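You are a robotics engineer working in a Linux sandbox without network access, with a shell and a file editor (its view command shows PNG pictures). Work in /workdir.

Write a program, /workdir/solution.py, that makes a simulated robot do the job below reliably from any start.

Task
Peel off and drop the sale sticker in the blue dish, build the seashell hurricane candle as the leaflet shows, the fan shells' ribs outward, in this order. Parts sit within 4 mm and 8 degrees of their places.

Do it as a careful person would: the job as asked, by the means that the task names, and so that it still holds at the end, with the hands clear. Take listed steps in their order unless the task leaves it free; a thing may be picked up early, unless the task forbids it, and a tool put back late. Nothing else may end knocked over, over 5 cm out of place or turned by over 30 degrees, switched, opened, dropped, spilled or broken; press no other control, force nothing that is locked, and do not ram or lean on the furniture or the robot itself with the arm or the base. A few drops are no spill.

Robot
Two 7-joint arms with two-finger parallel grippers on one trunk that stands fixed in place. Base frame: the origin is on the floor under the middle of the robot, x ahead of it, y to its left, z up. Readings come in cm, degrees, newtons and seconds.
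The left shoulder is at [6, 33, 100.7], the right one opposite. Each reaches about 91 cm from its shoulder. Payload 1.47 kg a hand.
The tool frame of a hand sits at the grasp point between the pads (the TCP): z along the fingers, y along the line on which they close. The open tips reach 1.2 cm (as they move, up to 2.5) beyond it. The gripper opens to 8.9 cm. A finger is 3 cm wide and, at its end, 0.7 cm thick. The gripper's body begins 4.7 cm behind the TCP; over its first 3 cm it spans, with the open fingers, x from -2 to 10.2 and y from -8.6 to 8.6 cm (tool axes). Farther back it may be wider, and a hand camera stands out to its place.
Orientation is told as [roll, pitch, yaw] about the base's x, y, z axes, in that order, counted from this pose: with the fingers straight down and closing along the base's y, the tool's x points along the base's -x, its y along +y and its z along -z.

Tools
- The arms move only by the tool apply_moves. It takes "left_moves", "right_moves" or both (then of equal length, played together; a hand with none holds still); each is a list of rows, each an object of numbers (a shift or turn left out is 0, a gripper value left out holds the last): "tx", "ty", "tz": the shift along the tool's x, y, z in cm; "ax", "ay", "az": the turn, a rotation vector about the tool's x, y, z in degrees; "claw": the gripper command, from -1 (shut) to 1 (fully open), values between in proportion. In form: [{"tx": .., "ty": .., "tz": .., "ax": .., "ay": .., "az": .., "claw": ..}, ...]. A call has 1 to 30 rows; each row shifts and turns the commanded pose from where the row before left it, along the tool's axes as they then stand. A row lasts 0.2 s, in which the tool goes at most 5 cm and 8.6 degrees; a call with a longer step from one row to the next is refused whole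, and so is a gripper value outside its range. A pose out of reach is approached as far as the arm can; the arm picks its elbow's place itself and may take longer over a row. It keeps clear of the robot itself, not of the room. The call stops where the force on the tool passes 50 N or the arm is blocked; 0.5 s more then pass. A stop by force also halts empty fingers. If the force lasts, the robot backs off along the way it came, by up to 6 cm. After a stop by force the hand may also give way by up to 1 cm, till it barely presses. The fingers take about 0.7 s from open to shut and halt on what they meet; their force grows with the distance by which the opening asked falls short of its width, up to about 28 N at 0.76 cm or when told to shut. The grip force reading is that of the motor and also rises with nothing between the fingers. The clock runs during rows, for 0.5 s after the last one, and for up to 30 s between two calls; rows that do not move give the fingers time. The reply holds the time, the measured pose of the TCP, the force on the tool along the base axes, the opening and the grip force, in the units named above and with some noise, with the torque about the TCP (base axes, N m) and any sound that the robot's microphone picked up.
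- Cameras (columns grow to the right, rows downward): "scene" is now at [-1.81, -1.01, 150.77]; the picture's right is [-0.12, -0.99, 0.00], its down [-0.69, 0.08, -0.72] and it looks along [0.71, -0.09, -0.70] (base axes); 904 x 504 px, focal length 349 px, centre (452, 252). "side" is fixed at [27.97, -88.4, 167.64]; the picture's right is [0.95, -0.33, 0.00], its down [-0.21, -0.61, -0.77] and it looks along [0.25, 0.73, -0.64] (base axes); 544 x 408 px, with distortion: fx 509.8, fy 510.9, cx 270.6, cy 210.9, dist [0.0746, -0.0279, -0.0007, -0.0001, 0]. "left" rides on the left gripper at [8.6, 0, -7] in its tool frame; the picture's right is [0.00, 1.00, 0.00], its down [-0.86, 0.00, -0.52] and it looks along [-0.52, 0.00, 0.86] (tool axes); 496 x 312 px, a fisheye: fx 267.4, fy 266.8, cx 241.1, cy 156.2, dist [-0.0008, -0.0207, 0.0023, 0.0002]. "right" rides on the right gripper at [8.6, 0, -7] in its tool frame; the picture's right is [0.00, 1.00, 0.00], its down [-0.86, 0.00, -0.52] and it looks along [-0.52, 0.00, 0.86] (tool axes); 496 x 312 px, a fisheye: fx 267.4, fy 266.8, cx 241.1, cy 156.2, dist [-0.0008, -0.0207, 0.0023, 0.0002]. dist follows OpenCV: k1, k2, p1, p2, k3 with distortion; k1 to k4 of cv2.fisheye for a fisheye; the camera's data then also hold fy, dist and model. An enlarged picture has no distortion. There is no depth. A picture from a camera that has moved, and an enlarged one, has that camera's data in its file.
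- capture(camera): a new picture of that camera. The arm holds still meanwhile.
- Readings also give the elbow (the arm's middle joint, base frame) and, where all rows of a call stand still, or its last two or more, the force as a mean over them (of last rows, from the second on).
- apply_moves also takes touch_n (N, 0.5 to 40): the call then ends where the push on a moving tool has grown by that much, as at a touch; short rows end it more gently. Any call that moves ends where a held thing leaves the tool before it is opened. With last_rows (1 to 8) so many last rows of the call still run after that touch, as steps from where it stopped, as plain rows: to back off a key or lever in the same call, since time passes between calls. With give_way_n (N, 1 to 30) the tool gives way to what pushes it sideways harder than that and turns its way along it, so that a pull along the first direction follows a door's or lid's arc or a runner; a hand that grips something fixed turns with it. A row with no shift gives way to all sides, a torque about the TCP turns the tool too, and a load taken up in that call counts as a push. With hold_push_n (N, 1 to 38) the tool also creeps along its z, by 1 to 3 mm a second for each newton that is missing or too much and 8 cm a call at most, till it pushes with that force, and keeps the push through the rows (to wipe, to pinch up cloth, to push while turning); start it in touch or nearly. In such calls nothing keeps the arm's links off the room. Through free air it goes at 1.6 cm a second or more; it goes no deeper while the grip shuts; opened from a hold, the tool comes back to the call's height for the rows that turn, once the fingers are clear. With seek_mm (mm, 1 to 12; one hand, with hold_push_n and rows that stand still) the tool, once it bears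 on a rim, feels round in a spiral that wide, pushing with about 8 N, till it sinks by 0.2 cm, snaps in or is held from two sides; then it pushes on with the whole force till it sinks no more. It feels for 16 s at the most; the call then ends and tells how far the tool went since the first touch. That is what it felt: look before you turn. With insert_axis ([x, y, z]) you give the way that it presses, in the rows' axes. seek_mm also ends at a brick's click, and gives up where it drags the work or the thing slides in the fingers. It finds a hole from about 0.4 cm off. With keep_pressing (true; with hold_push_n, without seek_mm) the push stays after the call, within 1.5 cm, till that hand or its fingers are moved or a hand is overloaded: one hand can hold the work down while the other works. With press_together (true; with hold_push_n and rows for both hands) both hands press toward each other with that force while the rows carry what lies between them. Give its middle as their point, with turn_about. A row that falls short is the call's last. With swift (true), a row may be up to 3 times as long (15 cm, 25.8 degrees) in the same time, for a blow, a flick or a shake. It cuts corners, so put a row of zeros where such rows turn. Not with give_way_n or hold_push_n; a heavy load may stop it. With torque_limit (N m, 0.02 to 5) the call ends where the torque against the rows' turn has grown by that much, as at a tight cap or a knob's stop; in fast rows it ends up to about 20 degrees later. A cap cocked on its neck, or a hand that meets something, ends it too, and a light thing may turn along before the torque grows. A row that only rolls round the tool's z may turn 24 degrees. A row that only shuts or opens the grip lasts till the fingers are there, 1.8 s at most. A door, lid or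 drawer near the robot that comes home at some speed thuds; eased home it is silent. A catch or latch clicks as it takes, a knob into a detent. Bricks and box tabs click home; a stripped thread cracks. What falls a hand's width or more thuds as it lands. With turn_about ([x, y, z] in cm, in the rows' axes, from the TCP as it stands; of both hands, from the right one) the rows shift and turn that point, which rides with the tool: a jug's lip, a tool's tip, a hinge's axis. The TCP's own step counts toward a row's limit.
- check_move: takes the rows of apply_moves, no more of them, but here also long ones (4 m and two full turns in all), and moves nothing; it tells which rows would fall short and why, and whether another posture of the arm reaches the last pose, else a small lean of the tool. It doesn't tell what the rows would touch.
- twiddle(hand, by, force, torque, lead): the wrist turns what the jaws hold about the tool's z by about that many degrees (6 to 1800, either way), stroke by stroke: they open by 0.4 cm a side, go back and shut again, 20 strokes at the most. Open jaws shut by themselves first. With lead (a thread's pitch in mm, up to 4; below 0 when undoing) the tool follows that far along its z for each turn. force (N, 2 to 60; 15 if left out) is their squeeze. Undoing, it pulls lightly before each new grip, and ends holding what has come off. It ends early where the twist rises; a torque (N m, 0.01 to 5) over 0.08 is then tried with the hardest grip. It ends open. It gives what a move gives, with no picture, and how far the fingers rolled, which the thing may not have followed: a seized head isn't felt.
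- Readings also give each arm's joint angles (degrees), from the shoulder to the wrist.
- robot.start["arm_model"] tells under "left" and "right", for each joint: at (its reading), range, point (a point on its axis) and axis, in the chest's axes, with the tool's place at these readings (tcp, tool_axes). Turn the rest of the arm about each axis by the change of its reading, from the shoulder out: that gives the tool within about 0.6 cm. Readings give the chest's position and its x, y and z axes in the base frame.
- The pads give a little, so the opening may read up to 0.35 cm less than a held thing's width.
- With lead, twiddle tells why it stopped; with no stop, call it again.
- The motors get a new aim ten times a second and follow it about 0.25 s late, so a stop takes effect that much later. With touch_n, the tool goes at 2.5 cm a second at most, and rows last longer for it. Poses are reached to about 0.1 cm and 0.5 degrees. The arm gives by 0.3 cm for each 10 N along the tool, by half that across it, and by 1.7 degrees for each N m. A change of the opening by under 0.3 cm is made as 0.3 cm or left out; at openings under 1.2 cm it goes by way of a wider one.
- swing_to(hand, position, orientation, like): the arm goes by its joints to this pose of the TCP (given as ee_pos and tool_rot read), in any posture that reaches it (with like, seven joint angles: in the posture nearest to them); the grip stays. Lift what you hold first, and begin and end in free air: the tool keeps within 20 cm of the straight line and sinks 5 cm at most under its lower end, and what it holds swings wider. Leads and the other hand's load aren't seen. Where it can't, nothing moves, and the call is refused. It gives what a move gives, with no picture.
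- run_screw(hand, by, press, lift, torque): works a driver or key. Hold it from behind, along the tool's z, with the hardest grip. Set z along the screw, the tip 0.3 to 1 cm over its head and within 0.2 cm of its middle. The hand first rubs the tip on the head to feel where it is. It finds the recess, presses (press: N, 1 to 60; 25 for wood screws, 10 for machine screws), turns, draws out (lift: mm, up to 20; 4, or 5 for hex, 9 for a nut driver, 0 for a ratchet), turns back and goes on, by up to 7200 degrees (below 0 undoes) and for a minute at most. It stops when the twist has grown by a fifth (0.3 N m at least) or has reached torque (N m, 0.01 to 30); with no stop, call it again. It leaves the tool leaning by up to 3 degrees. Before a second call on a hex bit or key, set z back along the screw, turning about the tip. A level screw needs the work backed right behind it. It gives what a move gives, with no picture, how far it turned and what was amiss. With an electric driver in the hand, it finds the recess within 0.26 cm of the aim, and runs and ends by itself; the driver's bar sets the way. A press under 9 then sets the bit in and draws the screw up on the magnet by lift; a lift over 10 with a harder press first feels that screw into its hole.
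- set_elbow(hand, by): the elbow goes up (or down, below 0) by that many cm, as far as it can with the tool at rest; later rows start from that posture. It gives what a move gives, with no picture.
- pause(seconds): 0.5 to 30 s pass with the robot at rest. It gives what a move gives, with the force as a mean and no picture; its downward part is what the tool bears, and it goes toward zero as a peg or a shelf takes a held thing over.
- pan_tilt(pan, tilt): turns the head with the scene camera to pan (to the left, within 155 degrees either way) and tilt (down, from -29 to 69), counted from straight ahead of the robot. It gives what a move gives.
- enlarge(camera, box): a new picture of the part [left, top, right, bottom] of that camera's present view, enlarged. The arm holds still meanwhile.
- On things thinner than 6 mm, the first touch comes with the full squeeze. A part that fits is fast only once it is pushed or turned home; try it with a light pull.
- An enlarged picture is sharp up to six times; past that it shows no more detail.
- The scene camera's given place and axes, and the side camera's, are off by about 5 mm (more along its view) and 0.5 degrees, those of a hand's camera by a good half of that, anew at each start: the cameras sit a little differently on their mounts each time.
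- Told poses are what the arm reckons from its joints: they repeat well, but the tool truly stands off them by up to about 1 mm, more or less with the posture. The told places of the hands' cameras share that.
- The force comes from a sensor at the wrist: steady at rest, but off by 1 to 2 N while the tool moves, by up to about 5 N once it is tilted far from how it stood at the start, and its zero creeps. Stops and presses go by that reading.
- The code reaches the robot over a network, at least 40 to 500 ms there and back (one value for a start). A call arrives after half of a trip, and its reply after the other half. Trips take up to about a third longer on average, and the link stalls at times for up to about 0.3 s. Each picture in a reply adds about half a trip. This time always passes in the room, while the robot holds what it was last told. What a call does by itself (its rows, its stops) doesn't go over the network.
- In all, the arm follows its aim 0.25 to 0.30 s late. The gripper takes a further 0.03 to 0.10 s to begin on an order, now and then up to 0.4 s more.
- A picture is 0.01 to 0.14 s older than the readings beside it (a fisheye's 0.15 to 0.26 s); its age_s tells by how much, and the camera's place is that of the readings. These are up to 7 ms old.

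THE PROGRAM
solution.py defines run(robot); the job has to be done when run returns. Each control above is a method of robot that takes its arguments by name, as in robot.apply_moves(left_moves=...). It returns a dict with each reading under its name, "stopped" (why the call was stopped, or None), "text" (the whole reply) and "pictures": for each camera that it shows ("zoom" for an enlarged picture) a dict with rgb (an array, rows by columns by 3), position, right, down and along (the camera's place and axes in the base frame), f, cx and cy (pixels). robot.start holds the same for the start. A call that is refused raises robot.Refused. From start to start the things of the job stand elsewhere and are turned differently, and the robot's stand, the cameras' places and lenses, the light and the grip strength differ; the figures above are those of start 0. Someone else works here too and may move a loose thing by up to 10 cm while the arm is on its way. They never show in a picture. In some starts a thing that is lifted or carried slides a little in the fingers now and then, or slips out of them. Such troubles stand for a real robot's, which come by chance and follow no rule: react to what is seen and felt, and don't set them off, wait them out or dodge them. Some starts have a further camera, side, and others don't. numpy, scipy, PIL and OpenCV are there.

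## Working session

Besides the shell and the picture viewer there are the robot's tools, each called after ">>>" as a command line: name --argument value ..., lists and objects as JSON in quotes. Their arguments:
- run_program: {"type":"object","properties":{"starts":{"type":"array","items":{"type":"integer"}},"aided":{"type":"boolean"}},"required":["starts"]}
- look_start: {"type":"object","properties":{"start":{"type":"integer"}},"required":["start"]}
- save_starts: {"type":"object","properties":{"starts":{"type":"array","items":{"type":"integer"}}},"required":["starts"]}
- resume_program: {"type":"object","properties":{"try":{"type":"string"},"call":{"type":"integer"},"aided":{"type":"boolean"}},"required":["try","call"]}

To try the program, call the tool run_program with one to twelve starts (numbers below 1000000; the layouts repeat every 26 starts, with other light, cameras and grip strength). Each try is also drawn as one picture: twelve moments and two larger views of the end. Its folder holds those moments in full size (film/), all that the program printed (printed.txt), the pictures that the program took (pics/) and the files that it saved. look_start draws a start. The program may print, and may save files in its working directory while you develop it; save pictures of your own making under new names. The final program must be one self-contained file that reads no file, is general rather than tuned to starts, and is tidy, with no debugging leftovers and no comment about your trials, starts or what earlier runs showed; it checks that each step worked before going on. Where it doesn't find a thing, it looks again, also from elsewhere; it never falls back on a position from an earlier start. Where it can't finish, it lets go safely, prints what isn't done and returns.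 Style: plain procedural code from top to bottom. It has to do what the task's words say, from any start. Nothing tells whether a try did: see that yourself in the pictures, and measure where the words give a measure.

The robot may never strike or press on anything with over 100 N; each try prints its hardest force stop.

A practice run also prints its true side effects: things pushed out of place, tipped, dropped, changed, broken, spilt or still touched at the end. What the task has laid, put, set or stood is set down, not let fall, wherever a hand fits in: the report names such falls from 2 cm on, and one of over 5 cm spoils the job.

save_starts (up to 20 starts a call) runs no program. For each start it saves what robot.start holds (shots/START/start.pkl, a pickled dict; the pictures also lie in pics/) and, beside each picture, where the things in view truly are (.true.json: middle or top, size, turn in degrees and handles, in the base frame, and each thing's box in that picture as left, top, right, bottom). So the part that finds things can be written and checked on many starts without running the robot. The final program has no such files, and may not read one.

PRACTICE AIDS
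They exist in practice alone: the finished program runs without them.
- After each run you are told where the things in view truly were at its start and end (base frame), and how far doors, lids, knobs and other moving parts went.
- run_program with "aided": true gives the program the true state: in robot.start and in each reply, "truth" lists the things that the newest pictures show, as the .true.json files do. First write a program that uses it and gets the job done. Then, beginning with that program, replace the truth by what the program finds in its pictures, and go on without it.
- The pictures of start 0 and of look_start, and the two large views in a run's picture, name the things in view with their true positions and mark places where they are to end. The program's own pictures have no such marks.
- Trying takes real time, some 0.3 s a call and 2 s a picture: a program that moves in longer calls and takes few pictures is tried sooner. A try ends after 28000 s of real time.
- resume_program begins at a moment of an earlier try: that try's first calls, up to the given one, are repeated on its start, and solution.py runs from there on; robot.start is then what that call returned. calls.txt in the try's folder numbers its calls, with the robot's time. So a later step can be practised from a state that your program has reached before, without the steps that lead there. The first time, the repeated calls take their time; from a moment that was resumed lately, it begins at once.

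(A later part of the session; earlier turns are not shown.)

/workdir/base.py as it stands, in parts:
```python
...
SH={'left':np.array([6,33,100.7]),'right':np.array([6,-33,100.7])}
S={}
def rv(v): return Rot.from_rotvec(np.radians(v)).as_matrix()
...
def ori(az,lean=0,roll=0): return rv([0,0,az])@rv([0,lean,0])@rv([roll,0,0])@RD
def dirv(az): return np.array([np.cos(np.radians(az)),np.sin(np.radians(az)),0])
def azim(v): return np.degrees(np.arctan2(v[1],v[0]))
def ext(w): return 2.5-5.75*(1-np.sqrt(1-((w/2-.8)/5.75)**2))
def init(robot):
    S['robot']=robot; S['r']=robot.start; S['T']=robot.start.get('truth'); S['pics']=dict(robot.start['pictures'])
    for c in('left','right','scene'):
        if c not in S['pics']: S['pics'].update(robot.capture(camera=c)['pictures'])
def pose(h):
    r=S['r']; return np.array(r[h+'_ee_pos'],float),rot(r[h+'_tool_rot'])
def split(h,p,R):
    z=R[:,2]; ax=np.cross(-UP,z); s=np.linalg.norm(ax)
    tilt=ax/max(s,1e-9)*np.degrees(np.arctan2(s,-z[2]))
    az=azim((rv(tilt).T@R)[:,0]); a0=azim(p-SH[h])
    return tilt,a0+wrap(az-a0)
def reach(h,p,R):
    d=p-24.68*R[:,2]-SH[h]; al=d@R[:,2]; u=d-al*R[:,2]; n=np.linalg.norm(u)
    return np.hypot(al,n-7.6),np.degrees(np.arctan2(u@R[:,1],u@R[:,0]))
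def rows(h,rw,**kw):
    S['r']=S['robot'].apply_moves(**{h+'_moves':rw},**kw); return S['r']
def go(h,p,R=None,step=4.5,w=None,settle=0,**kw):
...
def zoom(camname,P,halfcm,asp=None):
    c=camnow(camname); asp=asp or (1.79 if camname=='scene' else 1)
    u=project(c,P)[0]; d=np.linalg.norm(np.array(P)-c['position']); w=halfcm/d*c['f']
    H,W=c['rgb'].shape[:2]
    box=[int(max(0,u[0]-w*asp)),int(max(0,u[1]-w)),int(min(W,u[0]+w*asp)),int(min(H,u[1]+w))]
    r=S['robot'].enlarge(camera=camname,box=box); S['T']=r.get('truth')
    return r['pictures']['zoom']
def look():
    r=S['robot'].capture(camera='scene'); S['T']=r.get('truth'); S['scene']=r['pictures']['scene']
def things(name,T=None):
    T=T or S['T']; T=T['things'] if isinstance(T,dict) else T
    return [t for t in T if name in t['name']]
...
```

```bash
cd /workdir
python3 - <<'E'
s=open('/workdir/base.py').read()
s+='''
CAM=np.array([8.6,0,-7]); ALONG=np.array([-.517,0,.856])
def viewpose(h,P,rel,d,zmin=103.5):
    P=np.array(P,float); a0=azim(P-SH[h]); best=None
    for tilt in(0,8,16,24,32):
        for da in(0,15,-15,30,-30):
            for dd in(0,2,4,6,9):
                R=rv(-tilt*dirv(a0+90))@ori(a0+rel+da); p=P-R@(ALONG*(d+dd)+CAM); r,j=reach(h,p,R)
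                low=min((p+R@[x,y,z])[2] for x,y,z in((0,5,2),(0,-5,2),(10,0,-5)))
                if r<63.3 and abs(j)<150 and low>zmin:
                    c=tilt+abs(da)*.7+dd*2
                    if best is None or c<best[0]: best=(c,p,R)
    return best and best[1:]
'''
open('/workdir/base.py','w').write(s)
E
cat > ex6.py <<'E'
def run(robot):
    init(robot); log=[]; T0=S['T']
    def keep(tag,h,z,P=None): log.append(dict(tag=tag,hand=h,pic=z,P=P,pose=pose(h) if h in SH else None,opening=S['r'].get(h+'_opening'),joints=S['r'].get(h+'_joint angles')))
    def view(h,P,rel,d,hw,tag,zmin=103.5):
        v=viewpose(h,P,rel,d,zmin)
        if not v: print('noview',tag); return
        go(h,*v,settle=1); keep(tag,h,zoom(h,P,hw),P); return True
    go('left',[24,44,118],ori(100)); go('right',[24,-44,118],ori(-100))
    bed=np.array(things('wax bed',T0)[0]['centre'])
    S['r']=robot.pan_tilt(pan=float(azim(bed)),tilt=46); look(); keep('scene','scene',S['scene']); T=S['T']
    keep('sbed','scene',zoom('scene',bed,9))
    keep('sleft','scene',zoom('scene',bed+[3,25,1],13)); keep('sright','scene',zoom('scene',bed+[2,-25,3],13))
    al={}
    for TT in(T0,T):
        for t in things('',TT): al[(t['name'],tuple(t['centre']))]=t
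    al=list(al.values()); C=lambda n:[np.array(t['centre']) for t in al if n in t['name']]
    for h in('right','left'):
        for rel in(135,-135):
            view(h,bed+[0,0,1.2],rel,24,8,'bed',106)
            keep('fingers',h,robot.capture(camera=h)['pictures'][h])
        if h=='right':
            view(h,C('small glass')[0]+[0,0,2],-135,24,6,'glass',106.5); view(h,C('small glass')[0]+[0,0,2],135,24,6,'glass',106.5)
            view(h,C('chimney')[0]+[0,0,4],135,28,11,'chimney',108)
            for p in C('spiral')+C('candle'):
                if p[1]<bed[1]:
                    for rel in(135,-135): view(h,p,rel,22,5,'spiral' if p[2]<95.5 else 'candle',106)
            go('right',[24,-44,118],ori(-100))
        else:
            f=np.mean(C('fan shell'),0)
            view(h,f+[-4,2,0],-140,34,19,'region',107); view(h,f+[-4,2,0],140,34,19,'region',107)
            view(h,f,140,24,11,'fans')
            for k,p in enumerate([p for p in C('spiral') if p[1]>bed[1]]):
                for rel in((135,-135) if k%2==0 else (-135,135)): view(h,p,rel,20,4.5,'spiral',102.5 if p[1]<bed[1]+31 else 106)
            for p in C('candle'):
                if p[1]>bed[1]: view(h,p+[0,0,2],135,22,6,'candle')
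    for l in log: l['pic']['rgb']=cv2.imencode('.png',l['pic']['rgb'])[1]
    pickle.dump((log,al),open('log.pkl','wb'))
E
cat base.py ex6.py > solution.py
```

```text
(no output)
```

>>> run_program --starts '[8,9,11,12,13,16]' --aided true

```text
start 8: the program ran to its end; ended at 118 s after 61 calls; force stops 0; side effects: none; picture: runs/011_start8/film.png
truly, at the start (base frame, cm): sale sticker middle [49.4, -22.7, 97.9], turned 171.0 degrees; blue dish middle [42.2, 15.2, 93.2], turned -90.0 degrees; wax bed middle [48.8, -11.0, 93.4], turned -90.0 degrees; pink fan shell middle [56.2, 18.5, 94.4], turned -90.0 degrees; brown spiral shell middle [51.1, 21.7, 95.0], turned -141.0 degrees; pink fan shell middle [56.2, 12.9, 94.4], turned -90.0 degrees; brown spiral shell middle [59.8, 10.3, 93.4], turned 24.0 degrees; pink fan shell middle [56.2, 7.3, 94.4], turned -90.0 degrees; brown spiral shell middle [44.4, 8.2, 95.0], turned 12.0 degrees; pink fan shell middle [56.2, 1.7, 94.4], turned -90.0 degrees; brown spiral shell middle [62.9, 5.9, 92.0], turned 91.0 degrees; small glass middle [48.9, -25.7, 95.3], turned 171.0 degrees; tall orange candle middle [41.8, 3.0, 95.9], turned -90.0 degrees; glass chimney middle [54.2, -47.0, 97.8], turned -49.0 degrees; project board middle [48.8, -11.0, 92.1], turned -90.0 degrees; whelk shell middle [66.0, -12.8, 92.3], turned 64.0 degrees
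truly, at the end (base frame, cm): sale sticker middle [49.4, -22.7, 97.9], turned 171.0 degrees; blue dish middle [42.2, 15.2, 93.2], turned -90.0 degrees; wax bed middle [48.8, -11.0, 93.4], turned -90.0 degrees; pink fan shell middle [56.2, 18.5, 94.4], turned -90.0 degrees; brown spiral shell middle [51.1, 21.7, 95.0], turned -141.0 degrees; pink fan shell middle [56.2, 12.9, 94.4], turned -90.0 degrees; brown spiral shell middle [59.8, 10.3, 93.4], turned 24.0 degrees; pink fan shell middle [56.2, 7.3, 94.4], turned -90.0 degrees; brown spiral shell middle [44.4, 8.2, 95.0], turned 12.0 degrees; pink fan shell middle [56.2, 1.7, 94.4], turned -90.0 degrees; brown spiral shell middle [62.9, 5.9, 92.0], turned 91.0 degrees; small glass middle [48.9, -25.7, 95.3], turned 171.0 degrees; tall orange candle middle [41.8, 3.0, 95.9], turned -90.0 degrees; glass chimney middle [54.2, -47.0, 97.8], turned -49.0 degrees; project board middle [48.8, -11.0, 92.1], turned -90.0 degrees; kitchen scale tare button middle [65.4, 18.0, 92.9], slid to -0.0 (shut 0.0, open 0.2)
truly, parts that move: kettle switch turns from 0 (shut) to 14 (open) degrees: 0 at the start, 0 to 0 on the way, 0 at the end; kitchen scale tare button slides from 0 (shut) to 2 (open) mm: -0 at the start, -0 to -0 on the way, -0 at the end

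start 9: the program ran to its end; ended at 144 s after 61 calls; force stops 0; side effects: none; picture: runs/011_start9/film.png
truly, at the start (base frame, cm): sale sticker middle [48.6, -31.7, 97.9], turned 87.0 degrees; blue dish middle [47.2, 15.2, 93.2], turned -90.0 degrees; wax bed middle [56.0, -12.3, 93.4], turned -67.0 degrees; pink fan shell middle [61.2, 18.5, 94.4], turned -90.0 degrees; brown spiral shell middle [64.0, 24.0, 93.8], turned 14.0 degrees; pink fan shell middle [61.2, 12.9, 94.4], turned -90.0 degrees; brown spiral shell middle [65.2, 2.9, 93.3], turned -88.0 degrees; pink fan shell middle [61.2, 7.3, 94.4], turned -90.0 degrees; brown spiral shell middle [64.8, 8.3, 95.0], turned 101.0 degrees; pink fan shell middle [61.2, 1.7, 94.4], turned -90.0 degrees; brown spiral shell middle [48.0, 23.1, 93.8], turned 74.0 degrees; small glass middle [45.6, -31.5, 95.3], turned 87.0 degrees; tall orange candle middle [47.6, 6.3, 95.9], turned -47.0 degrees; glass chimney middle [57.3, -36.5, 98.2], turned -90.0 degrees; wax pouring pitcher middle [54.0, 37.0, 99.1], turned -130.0 degrees; project board middle [53.8, -11.0, 92.1], turned -90.0 degrees
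truly, at the end (base frame, cm): sale sticker middle [48.6, -31.7, 97.9], turned 87.0 degrees; blue dish middle [47.2, 15.2, 93.2], turned -90.0 degrees; wax bed middle [56.0, -12.3, 93.4], turned -67.0 degrees; pink fan shell middle [61.2, 18.5, 94.4], turned -90.0 degrees; brown spiral shell middle [64.0, 24.0, 93.8], turned 14.0 degrees; pink fan shell middle [61.2, 12.9, 94.4], turned -90.0 degrees; brown spiral shell middle [65.2, 2.9, 93.3], turned -88.0 degrees; pink fan shell middle [61.2, 7.3, 94.4], turned -90.0 degrees; brown spiral shell middle [64.8, 8.3, 95.0], turned 101.0 degrees; pink fan shell middle [61.2, 1.7, 94.4], turned -90.0 degrees; brown spiral shell middle [48.0, 23.1, 93.8], turned 74.0 degrees; small glass middle [45.6, -31.5, 95.3], turned 87.0 degrees; tall orange candle middle [47.6, 6.3, 95.9], turned -47.0 degrees; glass chimney middle [57.3, -36.5, 98.2], turned -90.0 degrees; project board middle [53.8, -11.0, 92.1], turned -90.0 degrees; kitchen scale tare button middle [70.4, 18.0, 92.9], slid to -0.0 (shut 0.0, open 0.2)
truly, parts that move: kettle switch turns from 0 (shut) to 14 (open) degrees: 0 at the start, 0 to 0 on the way, 0 at the end; kitchen scale tare button slides from 0 (shut) to 2 (open) mm: -0 at the start, -0 to -0 on the way, -0 at the end
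SHORT right [ 52.48 -10.84 108.14] [ 52.28 -10.72 107.91] [ 54.39 132.  ]

start 11: the program ran to its end; ended at 126 s after 64 calls; force stops 0; side effects: none; picture: runs/011_start11/film.png
truly, at the start (base frame, cm): sale sticker middle [46.9, -26.6, 97.9], turned -126.0 degrees; blue dish middle [52.2, 20.2, 93.2], turned -90.0 degrees; wax bed middle [58.8, -6.0, 93.4], turned -90.0 degrees; pink fan shell middle [66.2, 23.5, 94.4], turned -90.0 degrees; brown spiral shell middle [63.7, 28.2, 93.8], turned -20.0 degrees; pink fan shell middle [66.2, 17.9, 94.4], turned -90.0 degrees; brown spiral shell middle [48.8, 30.3, 92.0], turned 156.0 degrees; pink fan shell middle [66.2, 12.3, 94.4], turned -90.0 degrees; brown spiral shell middle [58.2, 28.2, 93.8], turned 174.0 degrees; pink fan shell middle [66.2, 6.7, 94.4], turned -90.0 degrees; brown spiral shell middle [56.8, 11.6, 95.0], turned -110.0 degrees; small glass middle [49.3, -28.4, 95.3], turned -126.0 degrees; tall orange candle middle [65.0, -23.8, 95.9], turned 82.0 degrees; glass chimney middle [62.0, -35.6, 98.2], turned -5.0 degrees; project board middle [58.8, -6.0, 92.1], turned -90.0 degrees
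truly, at the end (base frame, cm): sale sticker middle [46.9, -26.6, 97.9], turned -126.0 degrees; blue dish middle [52.2, 20.2, 93.2], turned -90.0 degrees; wax bed middle [58.8, -6.0, 93.4], turned -90.0 degrees; pink fan shell middle [66.2, 23.5, 94.4], turned -90.0 degrees; brown spiral shell middle [63.7, 28.2, 93.8], turned -20.0 degrees; pink fan shell middle [66.2, 17.9, 94.4], turned -90.0 degrees; brown spiral shell middle [48.8, 30.3, 92.0], turned 156.0 degrees; pink fan shell middle [66.2, 12.3, 94.4], turned -90.0 degrees; brown spiral shell middle [58.2, 28.2, 93.8], turned 174.0 degrees; pink fan shell middle [66.2, 6.7, 94.4], turned -90.0 degrees; brown spiral shell middle [56.8, 11.6, 95.0], turned -110.0 degrees; small glass middle [49.3, -28.4, 95.3], turned -126.0 degrees; tall orange candle middle [65.0, -23.8, 95.9], turned 82.0 degrees; glass chimney middle [62.0, -35.6, 98.2], turned -5.0 degrees; project board middle [58.8, -6.0, 92.1], turned -90.0 degrees; kitchen scale tare button middle [75.4, 23.0, 92.9], slid to -0.0 (shut 0.0, open 0.2)
truly, parts that move: kettle switch turns from 0 (shut) to 14 (open) degrees: 0 at the start, 0 to 0 on the way, 0 at the end; kitchen scale tare button slides from 0 (shut) to 2 (open) mm: -0 at the start, -0 to -0 on the way, -0 at the end
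SHORT left [ 56.4    0.03 109.23] [ 56.47   0.04 108.99] [ 58.7  131.77]

start 12: the program ran to its end; ended at 120 s after 60 calls; force stops 0; side effects: none; picture: runs/011_start12/film.png
truly, at the start (base frame, cm): sale sticker middle [47.4, -39.6, 97.9], turned -76.0 degrees; blue dish middle [50.7, 8.5, 93.2], turned 95.0 degrees; wax bed middle [58.8, -16.0, 93.4], turned -90.0 degrees; pink fan shell middle [66.2, 13.5, 94.4], turned -90.0 degrees; brown spiral shell middle [64.4, 19.7, 93.8], turned -32.0 degrees; pink fan shell middle [66.2, 7.9, 94.4], turned -90.0 degrees; brown spiral shell middle [72.9, 8.7, 92.0], turned 90.0 degrees; pink fan shell middle [66.2, 2.3, 94.4], turned -90.0 degrees; brown spiral shell middle [57.0, -1.8, 95.0], turned -25.0 degrees; pink fan shell middle [66.2, -3.3, 94.4], turned -90.0 degrees; brown spiral shell middle [72.6, 2.8, 93.8], turned -83.0 degrees; small glass middle [50.3, -38.8, 95.3], turned -76.0 degrees; tall orange candle middle [51.8, -2.0, 95.9], turned -90.0 degrees; glass chimney middle [65.4, -48.5, 98.0], turned -166.0 degrees; kettle lid middle [60.1, 59.4, 112.5], turned to -0.0 degrees (shut 0.0, open 82.0); kettle switch middle [50.4, 54.2, 94.8], turned to 0.0 degrees (shut 0.0, open 14.0)
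truly, at the end (base frame, cm): sale sticker middle [47.4, -39.6, 97.9], turned -76.0 degrees; blue dish middle [50.7, 8.5, 93.2], turned 95.0 degrees; wax bed middle [58.8, -16.0, 93.4], turned -90.0 degrees; pink fan shell middle [66.2, 13.5, 94.4], turned -90.0 degrees; brown spiral shell middle [64.4, 19.7, 93.8], turned -32.0 degrees; pink fan shell middle [66.2, 7.9, 94.4], turned -90.0 degrees; brown spiral shell middle [72.9, 8.7, 92.0], turned 90.0 degrees; pink fan shell middle [66.2, 2.3, 94.4], turned -90.0 degrees; brown spiral shell middle [57.0, -1.8, 95.0], turned -25.0 degrees; pink fan shell middle [66.2, -3.3, 94.4], turned -90.0 degrees; brown spiral shell middle [72.6, 2.8, 93.8], turned -83.0 degrees; small glass middle [50.3, -38.8, 95.3], turned -76.0 degrees; tall orange candle middle [51.8, -2.0, 95.9], turned -90.0 degrees; glass chimney middle [65.4, -48.5, 98.0], turned -166.0 degrees; project board middle [58.8, -16.0, 92.1], turned -90.0 degrees; kitchen scale tare button middle [75.4, 13.0, 92.9], slid to -0.0 (shut 0.0, open 0.2)
truly, parts that move: kettle lid turns from 0 (shut) to 82 (open) degrees: -0 at the start, -0 to -0 on the way, -0 at the end; kettle switch turns from 0 (shut) to 14 (open) degrees: 0 at the start, 0 to 0 on the way, 0 at the end; kitchen scale tare button slides from 0 (shut) to 2 (open) mm: -0 at the start, -0 to -0 on the way, -0 at the end

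start 13: the program ran to its end; ended at 129 s after 61 calls; force stops 0; side effects: none; picture: runs/011_start13/film.png
truly, at the start (base frame, cm): sale sticker middle [45.7, -14.3, 97.9], turned 160.0 degrees; blue dish middle [42.2, 25.2, 93.2], turned -90.0 degrees; wax bed middle [48.8, -1.0, 93.4], turned -90.0 degrees; pink fan shell middle [56.2, 28.5, 94.4], turned -90.0 degrees; brown spiral shell middle [62.5, 31.4, 93.6], turned 70.0 degrees; pink fan shell middle [56.2, 22.9, 94.4], turned -90.0 degrees; brown spiral shell middle [59.6, 11.6, 95.0], turned -169.0 degrees; pink fan shell middle [56.2, 17.3, 94.4], turned -90.0 degrees; brown spiral shell middle [64.1, 16.7, 93.8], turned -157.0 degrees; pink fan shell middle [56.2, 11.7, 94.4], turned -90.0 degrees; brown spiral shell middle [43.3, 33.8, 93.8], turned 155.0 degrees; small glass middle [44.7, -17.1, 95.3], turned 160.0 degrees; tall orange candle middle [43.1, 15.2, 95.9], turned 174.0 degrees; glass chimney middle [52.7, -35.7, 98.0], turned 93.0 degrees; project board middle [48.8, -1.0, 92.1], turned -90.0 degrees; wax pouring pitcher middle [49.0, 47.0, 99.1], turned -130.0 degrees
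truly, at the end (base frame, cm): sale sticker middle [45.7, -14.3, 97.9], turned 160.0 degrees; blue dish middle [42.2, 25.2, 93.2], turned -90.0 degrees; wax bed middle [48.8, -1.0, 93.4], turned -90.0 degrees; pink fan shell middle [56.2, 28.5, 94.4], turned -90.0 degrees; brown spiral shell middle [62.5, 31.4, 93.6], turned 70.0 degrees; pink fan shell middle [56.2, 22.9, 94.4], turned -90.0 degrees; brown spiral shell middle [59.6, 11.6, 95.0], turned -169.0 degrees; pink fan shell middle [56.2, 17.3, 94.4], turned -90.0 degrees; brown spiral shell middle [64.1, 16.7, 93.8], turned -157.0 degrees; pink fan shell middle [56.2, 11.7, 94.4], turned -90.0 degrees; brown spiral shell middle [43.3, 33.8, 93.8], turned 155.0 degrees; small glass middle [44.7, -17.1, 95.3], turned 160.0 degrees; tall orange candle middle [43.1, 15.2, 95.9], turned 174.0 degrees; glass chimney middle [52.7, -35.7, 98.0], turned 93.0 degrees; project board middle [48.8, -1.0, 92.1], turned -90.0 degrees; kitchen scale tare button middle [65.4, 28.0, 92.9], slid to -0.0 (shut 0.0, open 0.2)
truly, parts that move: kitchen scale tare button slides from 0 (shut) to 2 (open) mm: -0 at the start, -0 to -0 on the way, -0 at the end

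start 16: the program ran to its end; ended at 116 s after 61 calls; force stops 0; side effects: none; picture: runs/011_start16/film.png
truly, at the start (base frame, cm): sale sticker middle [45.2, -26.7, 97.9], turned 164.0 degrees; blue dish middle [45.2, 20.6, 93.2], turned -88.0 degrees; wax bed middle [53.8, -6.0, 93.4], turned -90.0 degrees; pink fan shell middle [61.2, 23.5, 94.4], turned -90.0 degrees; brown spiral shell middle [67.5, 22.6, 93.6], turned -90.0 degrees; pink fan shell middle [61.2, 17.9, 94.4], turned -90.0 degrees; brown spiral shell middle [46.0, 28.2, 93.8], turned -112.0 degrees; pink fan shell middle [61.2, 12.3, 94.4], turned -90.0 degrees; brown spiral shell middle [43.7, 9.4, 95.0], turned -157.0 degrees; pink fan shell middle [61.2, 6.7, 94.4], turned -90.0 degrees; brown spiral shell middle [50.0, 10.0, 95.0], turned 58.0 degrees; small glass middle [44.4, -29.6, 95.3], turned 164.0 degrees; tall orange candle middle [67.7, 15.3, 94.7], turned 54.0 degrees; glass chimney middle [57.8, -40.7, 98.0], turned 91.0 degrees; project board middle [53.8, -6.0, 92.1], turned -90.0 degrees; wax pouring pitcher middle [54.0, 42.0, 99.1], turned -130.0 degrees
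truly, at the end (base frame, cm): sale sticker middle [45.2, -26.7, 97.9], turned 164.0 degrees; blue dish middle [45.2, 20.6, 93.2], turned -88.0 degrees; wax bed middle [53.8, -6.0, 93.4], turned -90.0 degrees; pink fan shell middle [61.2, 23.5, 94.4], turned -90.0 degrees; brown spiral shell middle [67.5, 22.6, 93.6], turned -90.0 degrees; pink fan shell middle [61.2, 17.9, 94.4], turned -90.0 degrees; brown spiral shell middle [46.0, 28.2, 93.8], turned -112.0 degrees; pink fan shell middle [61.2, 12.3, 94.4], turned -90.0 degrees; brown spiral shell middle [43.7, 9.4, 95.0], turned -157.0 degrees; pink fan shell middle [61.2, 6.7, 94.4], turned -90.0 degrees; brown spiral shell middle [50.0, 10.0, 95.0], turned 58.0 degrees; small glass middle [44.4, -29.6, 95.3], turned 164.0 degrees; tall orange candle middle [67.7, 15.3, 94.7], turned 54.0 degrees; glass chimney middle [57.8, -40.7, 98.0], turned 91.0 degrees; kitchen scale tare button middle [70.4, 23.0, 92.9], slid to -0.0 (shut 0.0, open 0.2); scallop shell middle [71.8, 3.8, 92.0], turned -86.0 degrees
truly, parts that move: kettle switch turns from 0 (shut) to 14 (open) degrees: 0 at the start, 0 to 0 on the way, 0 at the end; kitchen scale tare button slides from 0 (shut) to 2 (open) mm: -0 at the start, -0 to -0 on the way, -0 at the end
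SHORT right [ 50.13  -4.98 108.14] [ 50.15  -5.03 107.83] [ 55.03 132.05]
```

```bash
cd /workdir; ls -lt --time-style=full-iso runs/*/log.pkl | head
```

```text
-rw-r--r-- 1 agent agent 10385047 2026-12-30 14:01:26.099123031 +0000 runs/011_start16/log.pkl
-rw-r--r-- 1 agent agent 10324347 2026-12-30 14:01:23.907122939 +0000 runs/011_start8/log.pkl
-rw-r--r-- 1 agent agent 10255071 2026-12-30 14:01:16.331949409 +0000 runs/011_start9/log.pkl
-rw-r--r-- 1 agent agent 10229292 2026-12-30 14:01:07.386229771 +0000 runs/011_start13/log.pkl
-rw-r--r-- 1 agent agent 10190561 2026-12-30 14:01:06.308870930 +0000 runs/011_start11/log.pkl
-rw-r--r-- 1 agent agent 10925992 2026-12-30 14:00:57.959935388 +0000 runs/011_start12/log.pkl
-rw-r--r-- 1 agent agent 22239707 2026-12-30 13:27:52.963038120 +0000 runs/007_start0/log.pkl
```

```bash
cd /workdir
cat > data.py <<'E'
import pickle,cv2,glob,numpy as np
np.set_printoptions(precision=2,suppress=True,linewidth=170)
def load(d):
    L,T=pickle.load(open(d+'/log.pkl','rb'))
    for l in L: l['pic']['rgb']=cv2.imdecode(l['pic']['rgb'],1)
    return L,T
def sets(pat='runs/011_*'): return sorted(glob.glob(pat),key=lambda d:int(d.split('start')[-1]))
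def sheet(ims,cols,w,out='v/a.png'):
    ims=[cv2.resize(im,(w,int(im.shape[0]*w/im.shape[1])),interpolation=cv2.INTER_AREA) for im in ims]; rows=[]
    for i in range(0,len(ims),cols):
        g=ims[i:i+cols]; h=max(a.shape[0] for a in g)
        g=[np.pad(a,((0,h-a.shape[0]),(0,0),(0,0))) for a in g]
        while len(g)<cols: g.append(np.zeros_like(g[0]))
        rows.append(np.hstack(g))
    cv2.imwrite(out,np.vstack(rows)[:,:,::-1])
E
python3 -c "
from data import *
a=[];b=[]
for d in sets():
    L,T=load(d)
    a+=[l['pic']['rgb'] for l in L if l['tag']=='sleft']
    b+=[l['pic']['rgb'] for l in L if l['tag']=='spiral']
sheet(a,2,860); sheet(b,8,236,'v/b.png')
"
```

```text
(no output)
```

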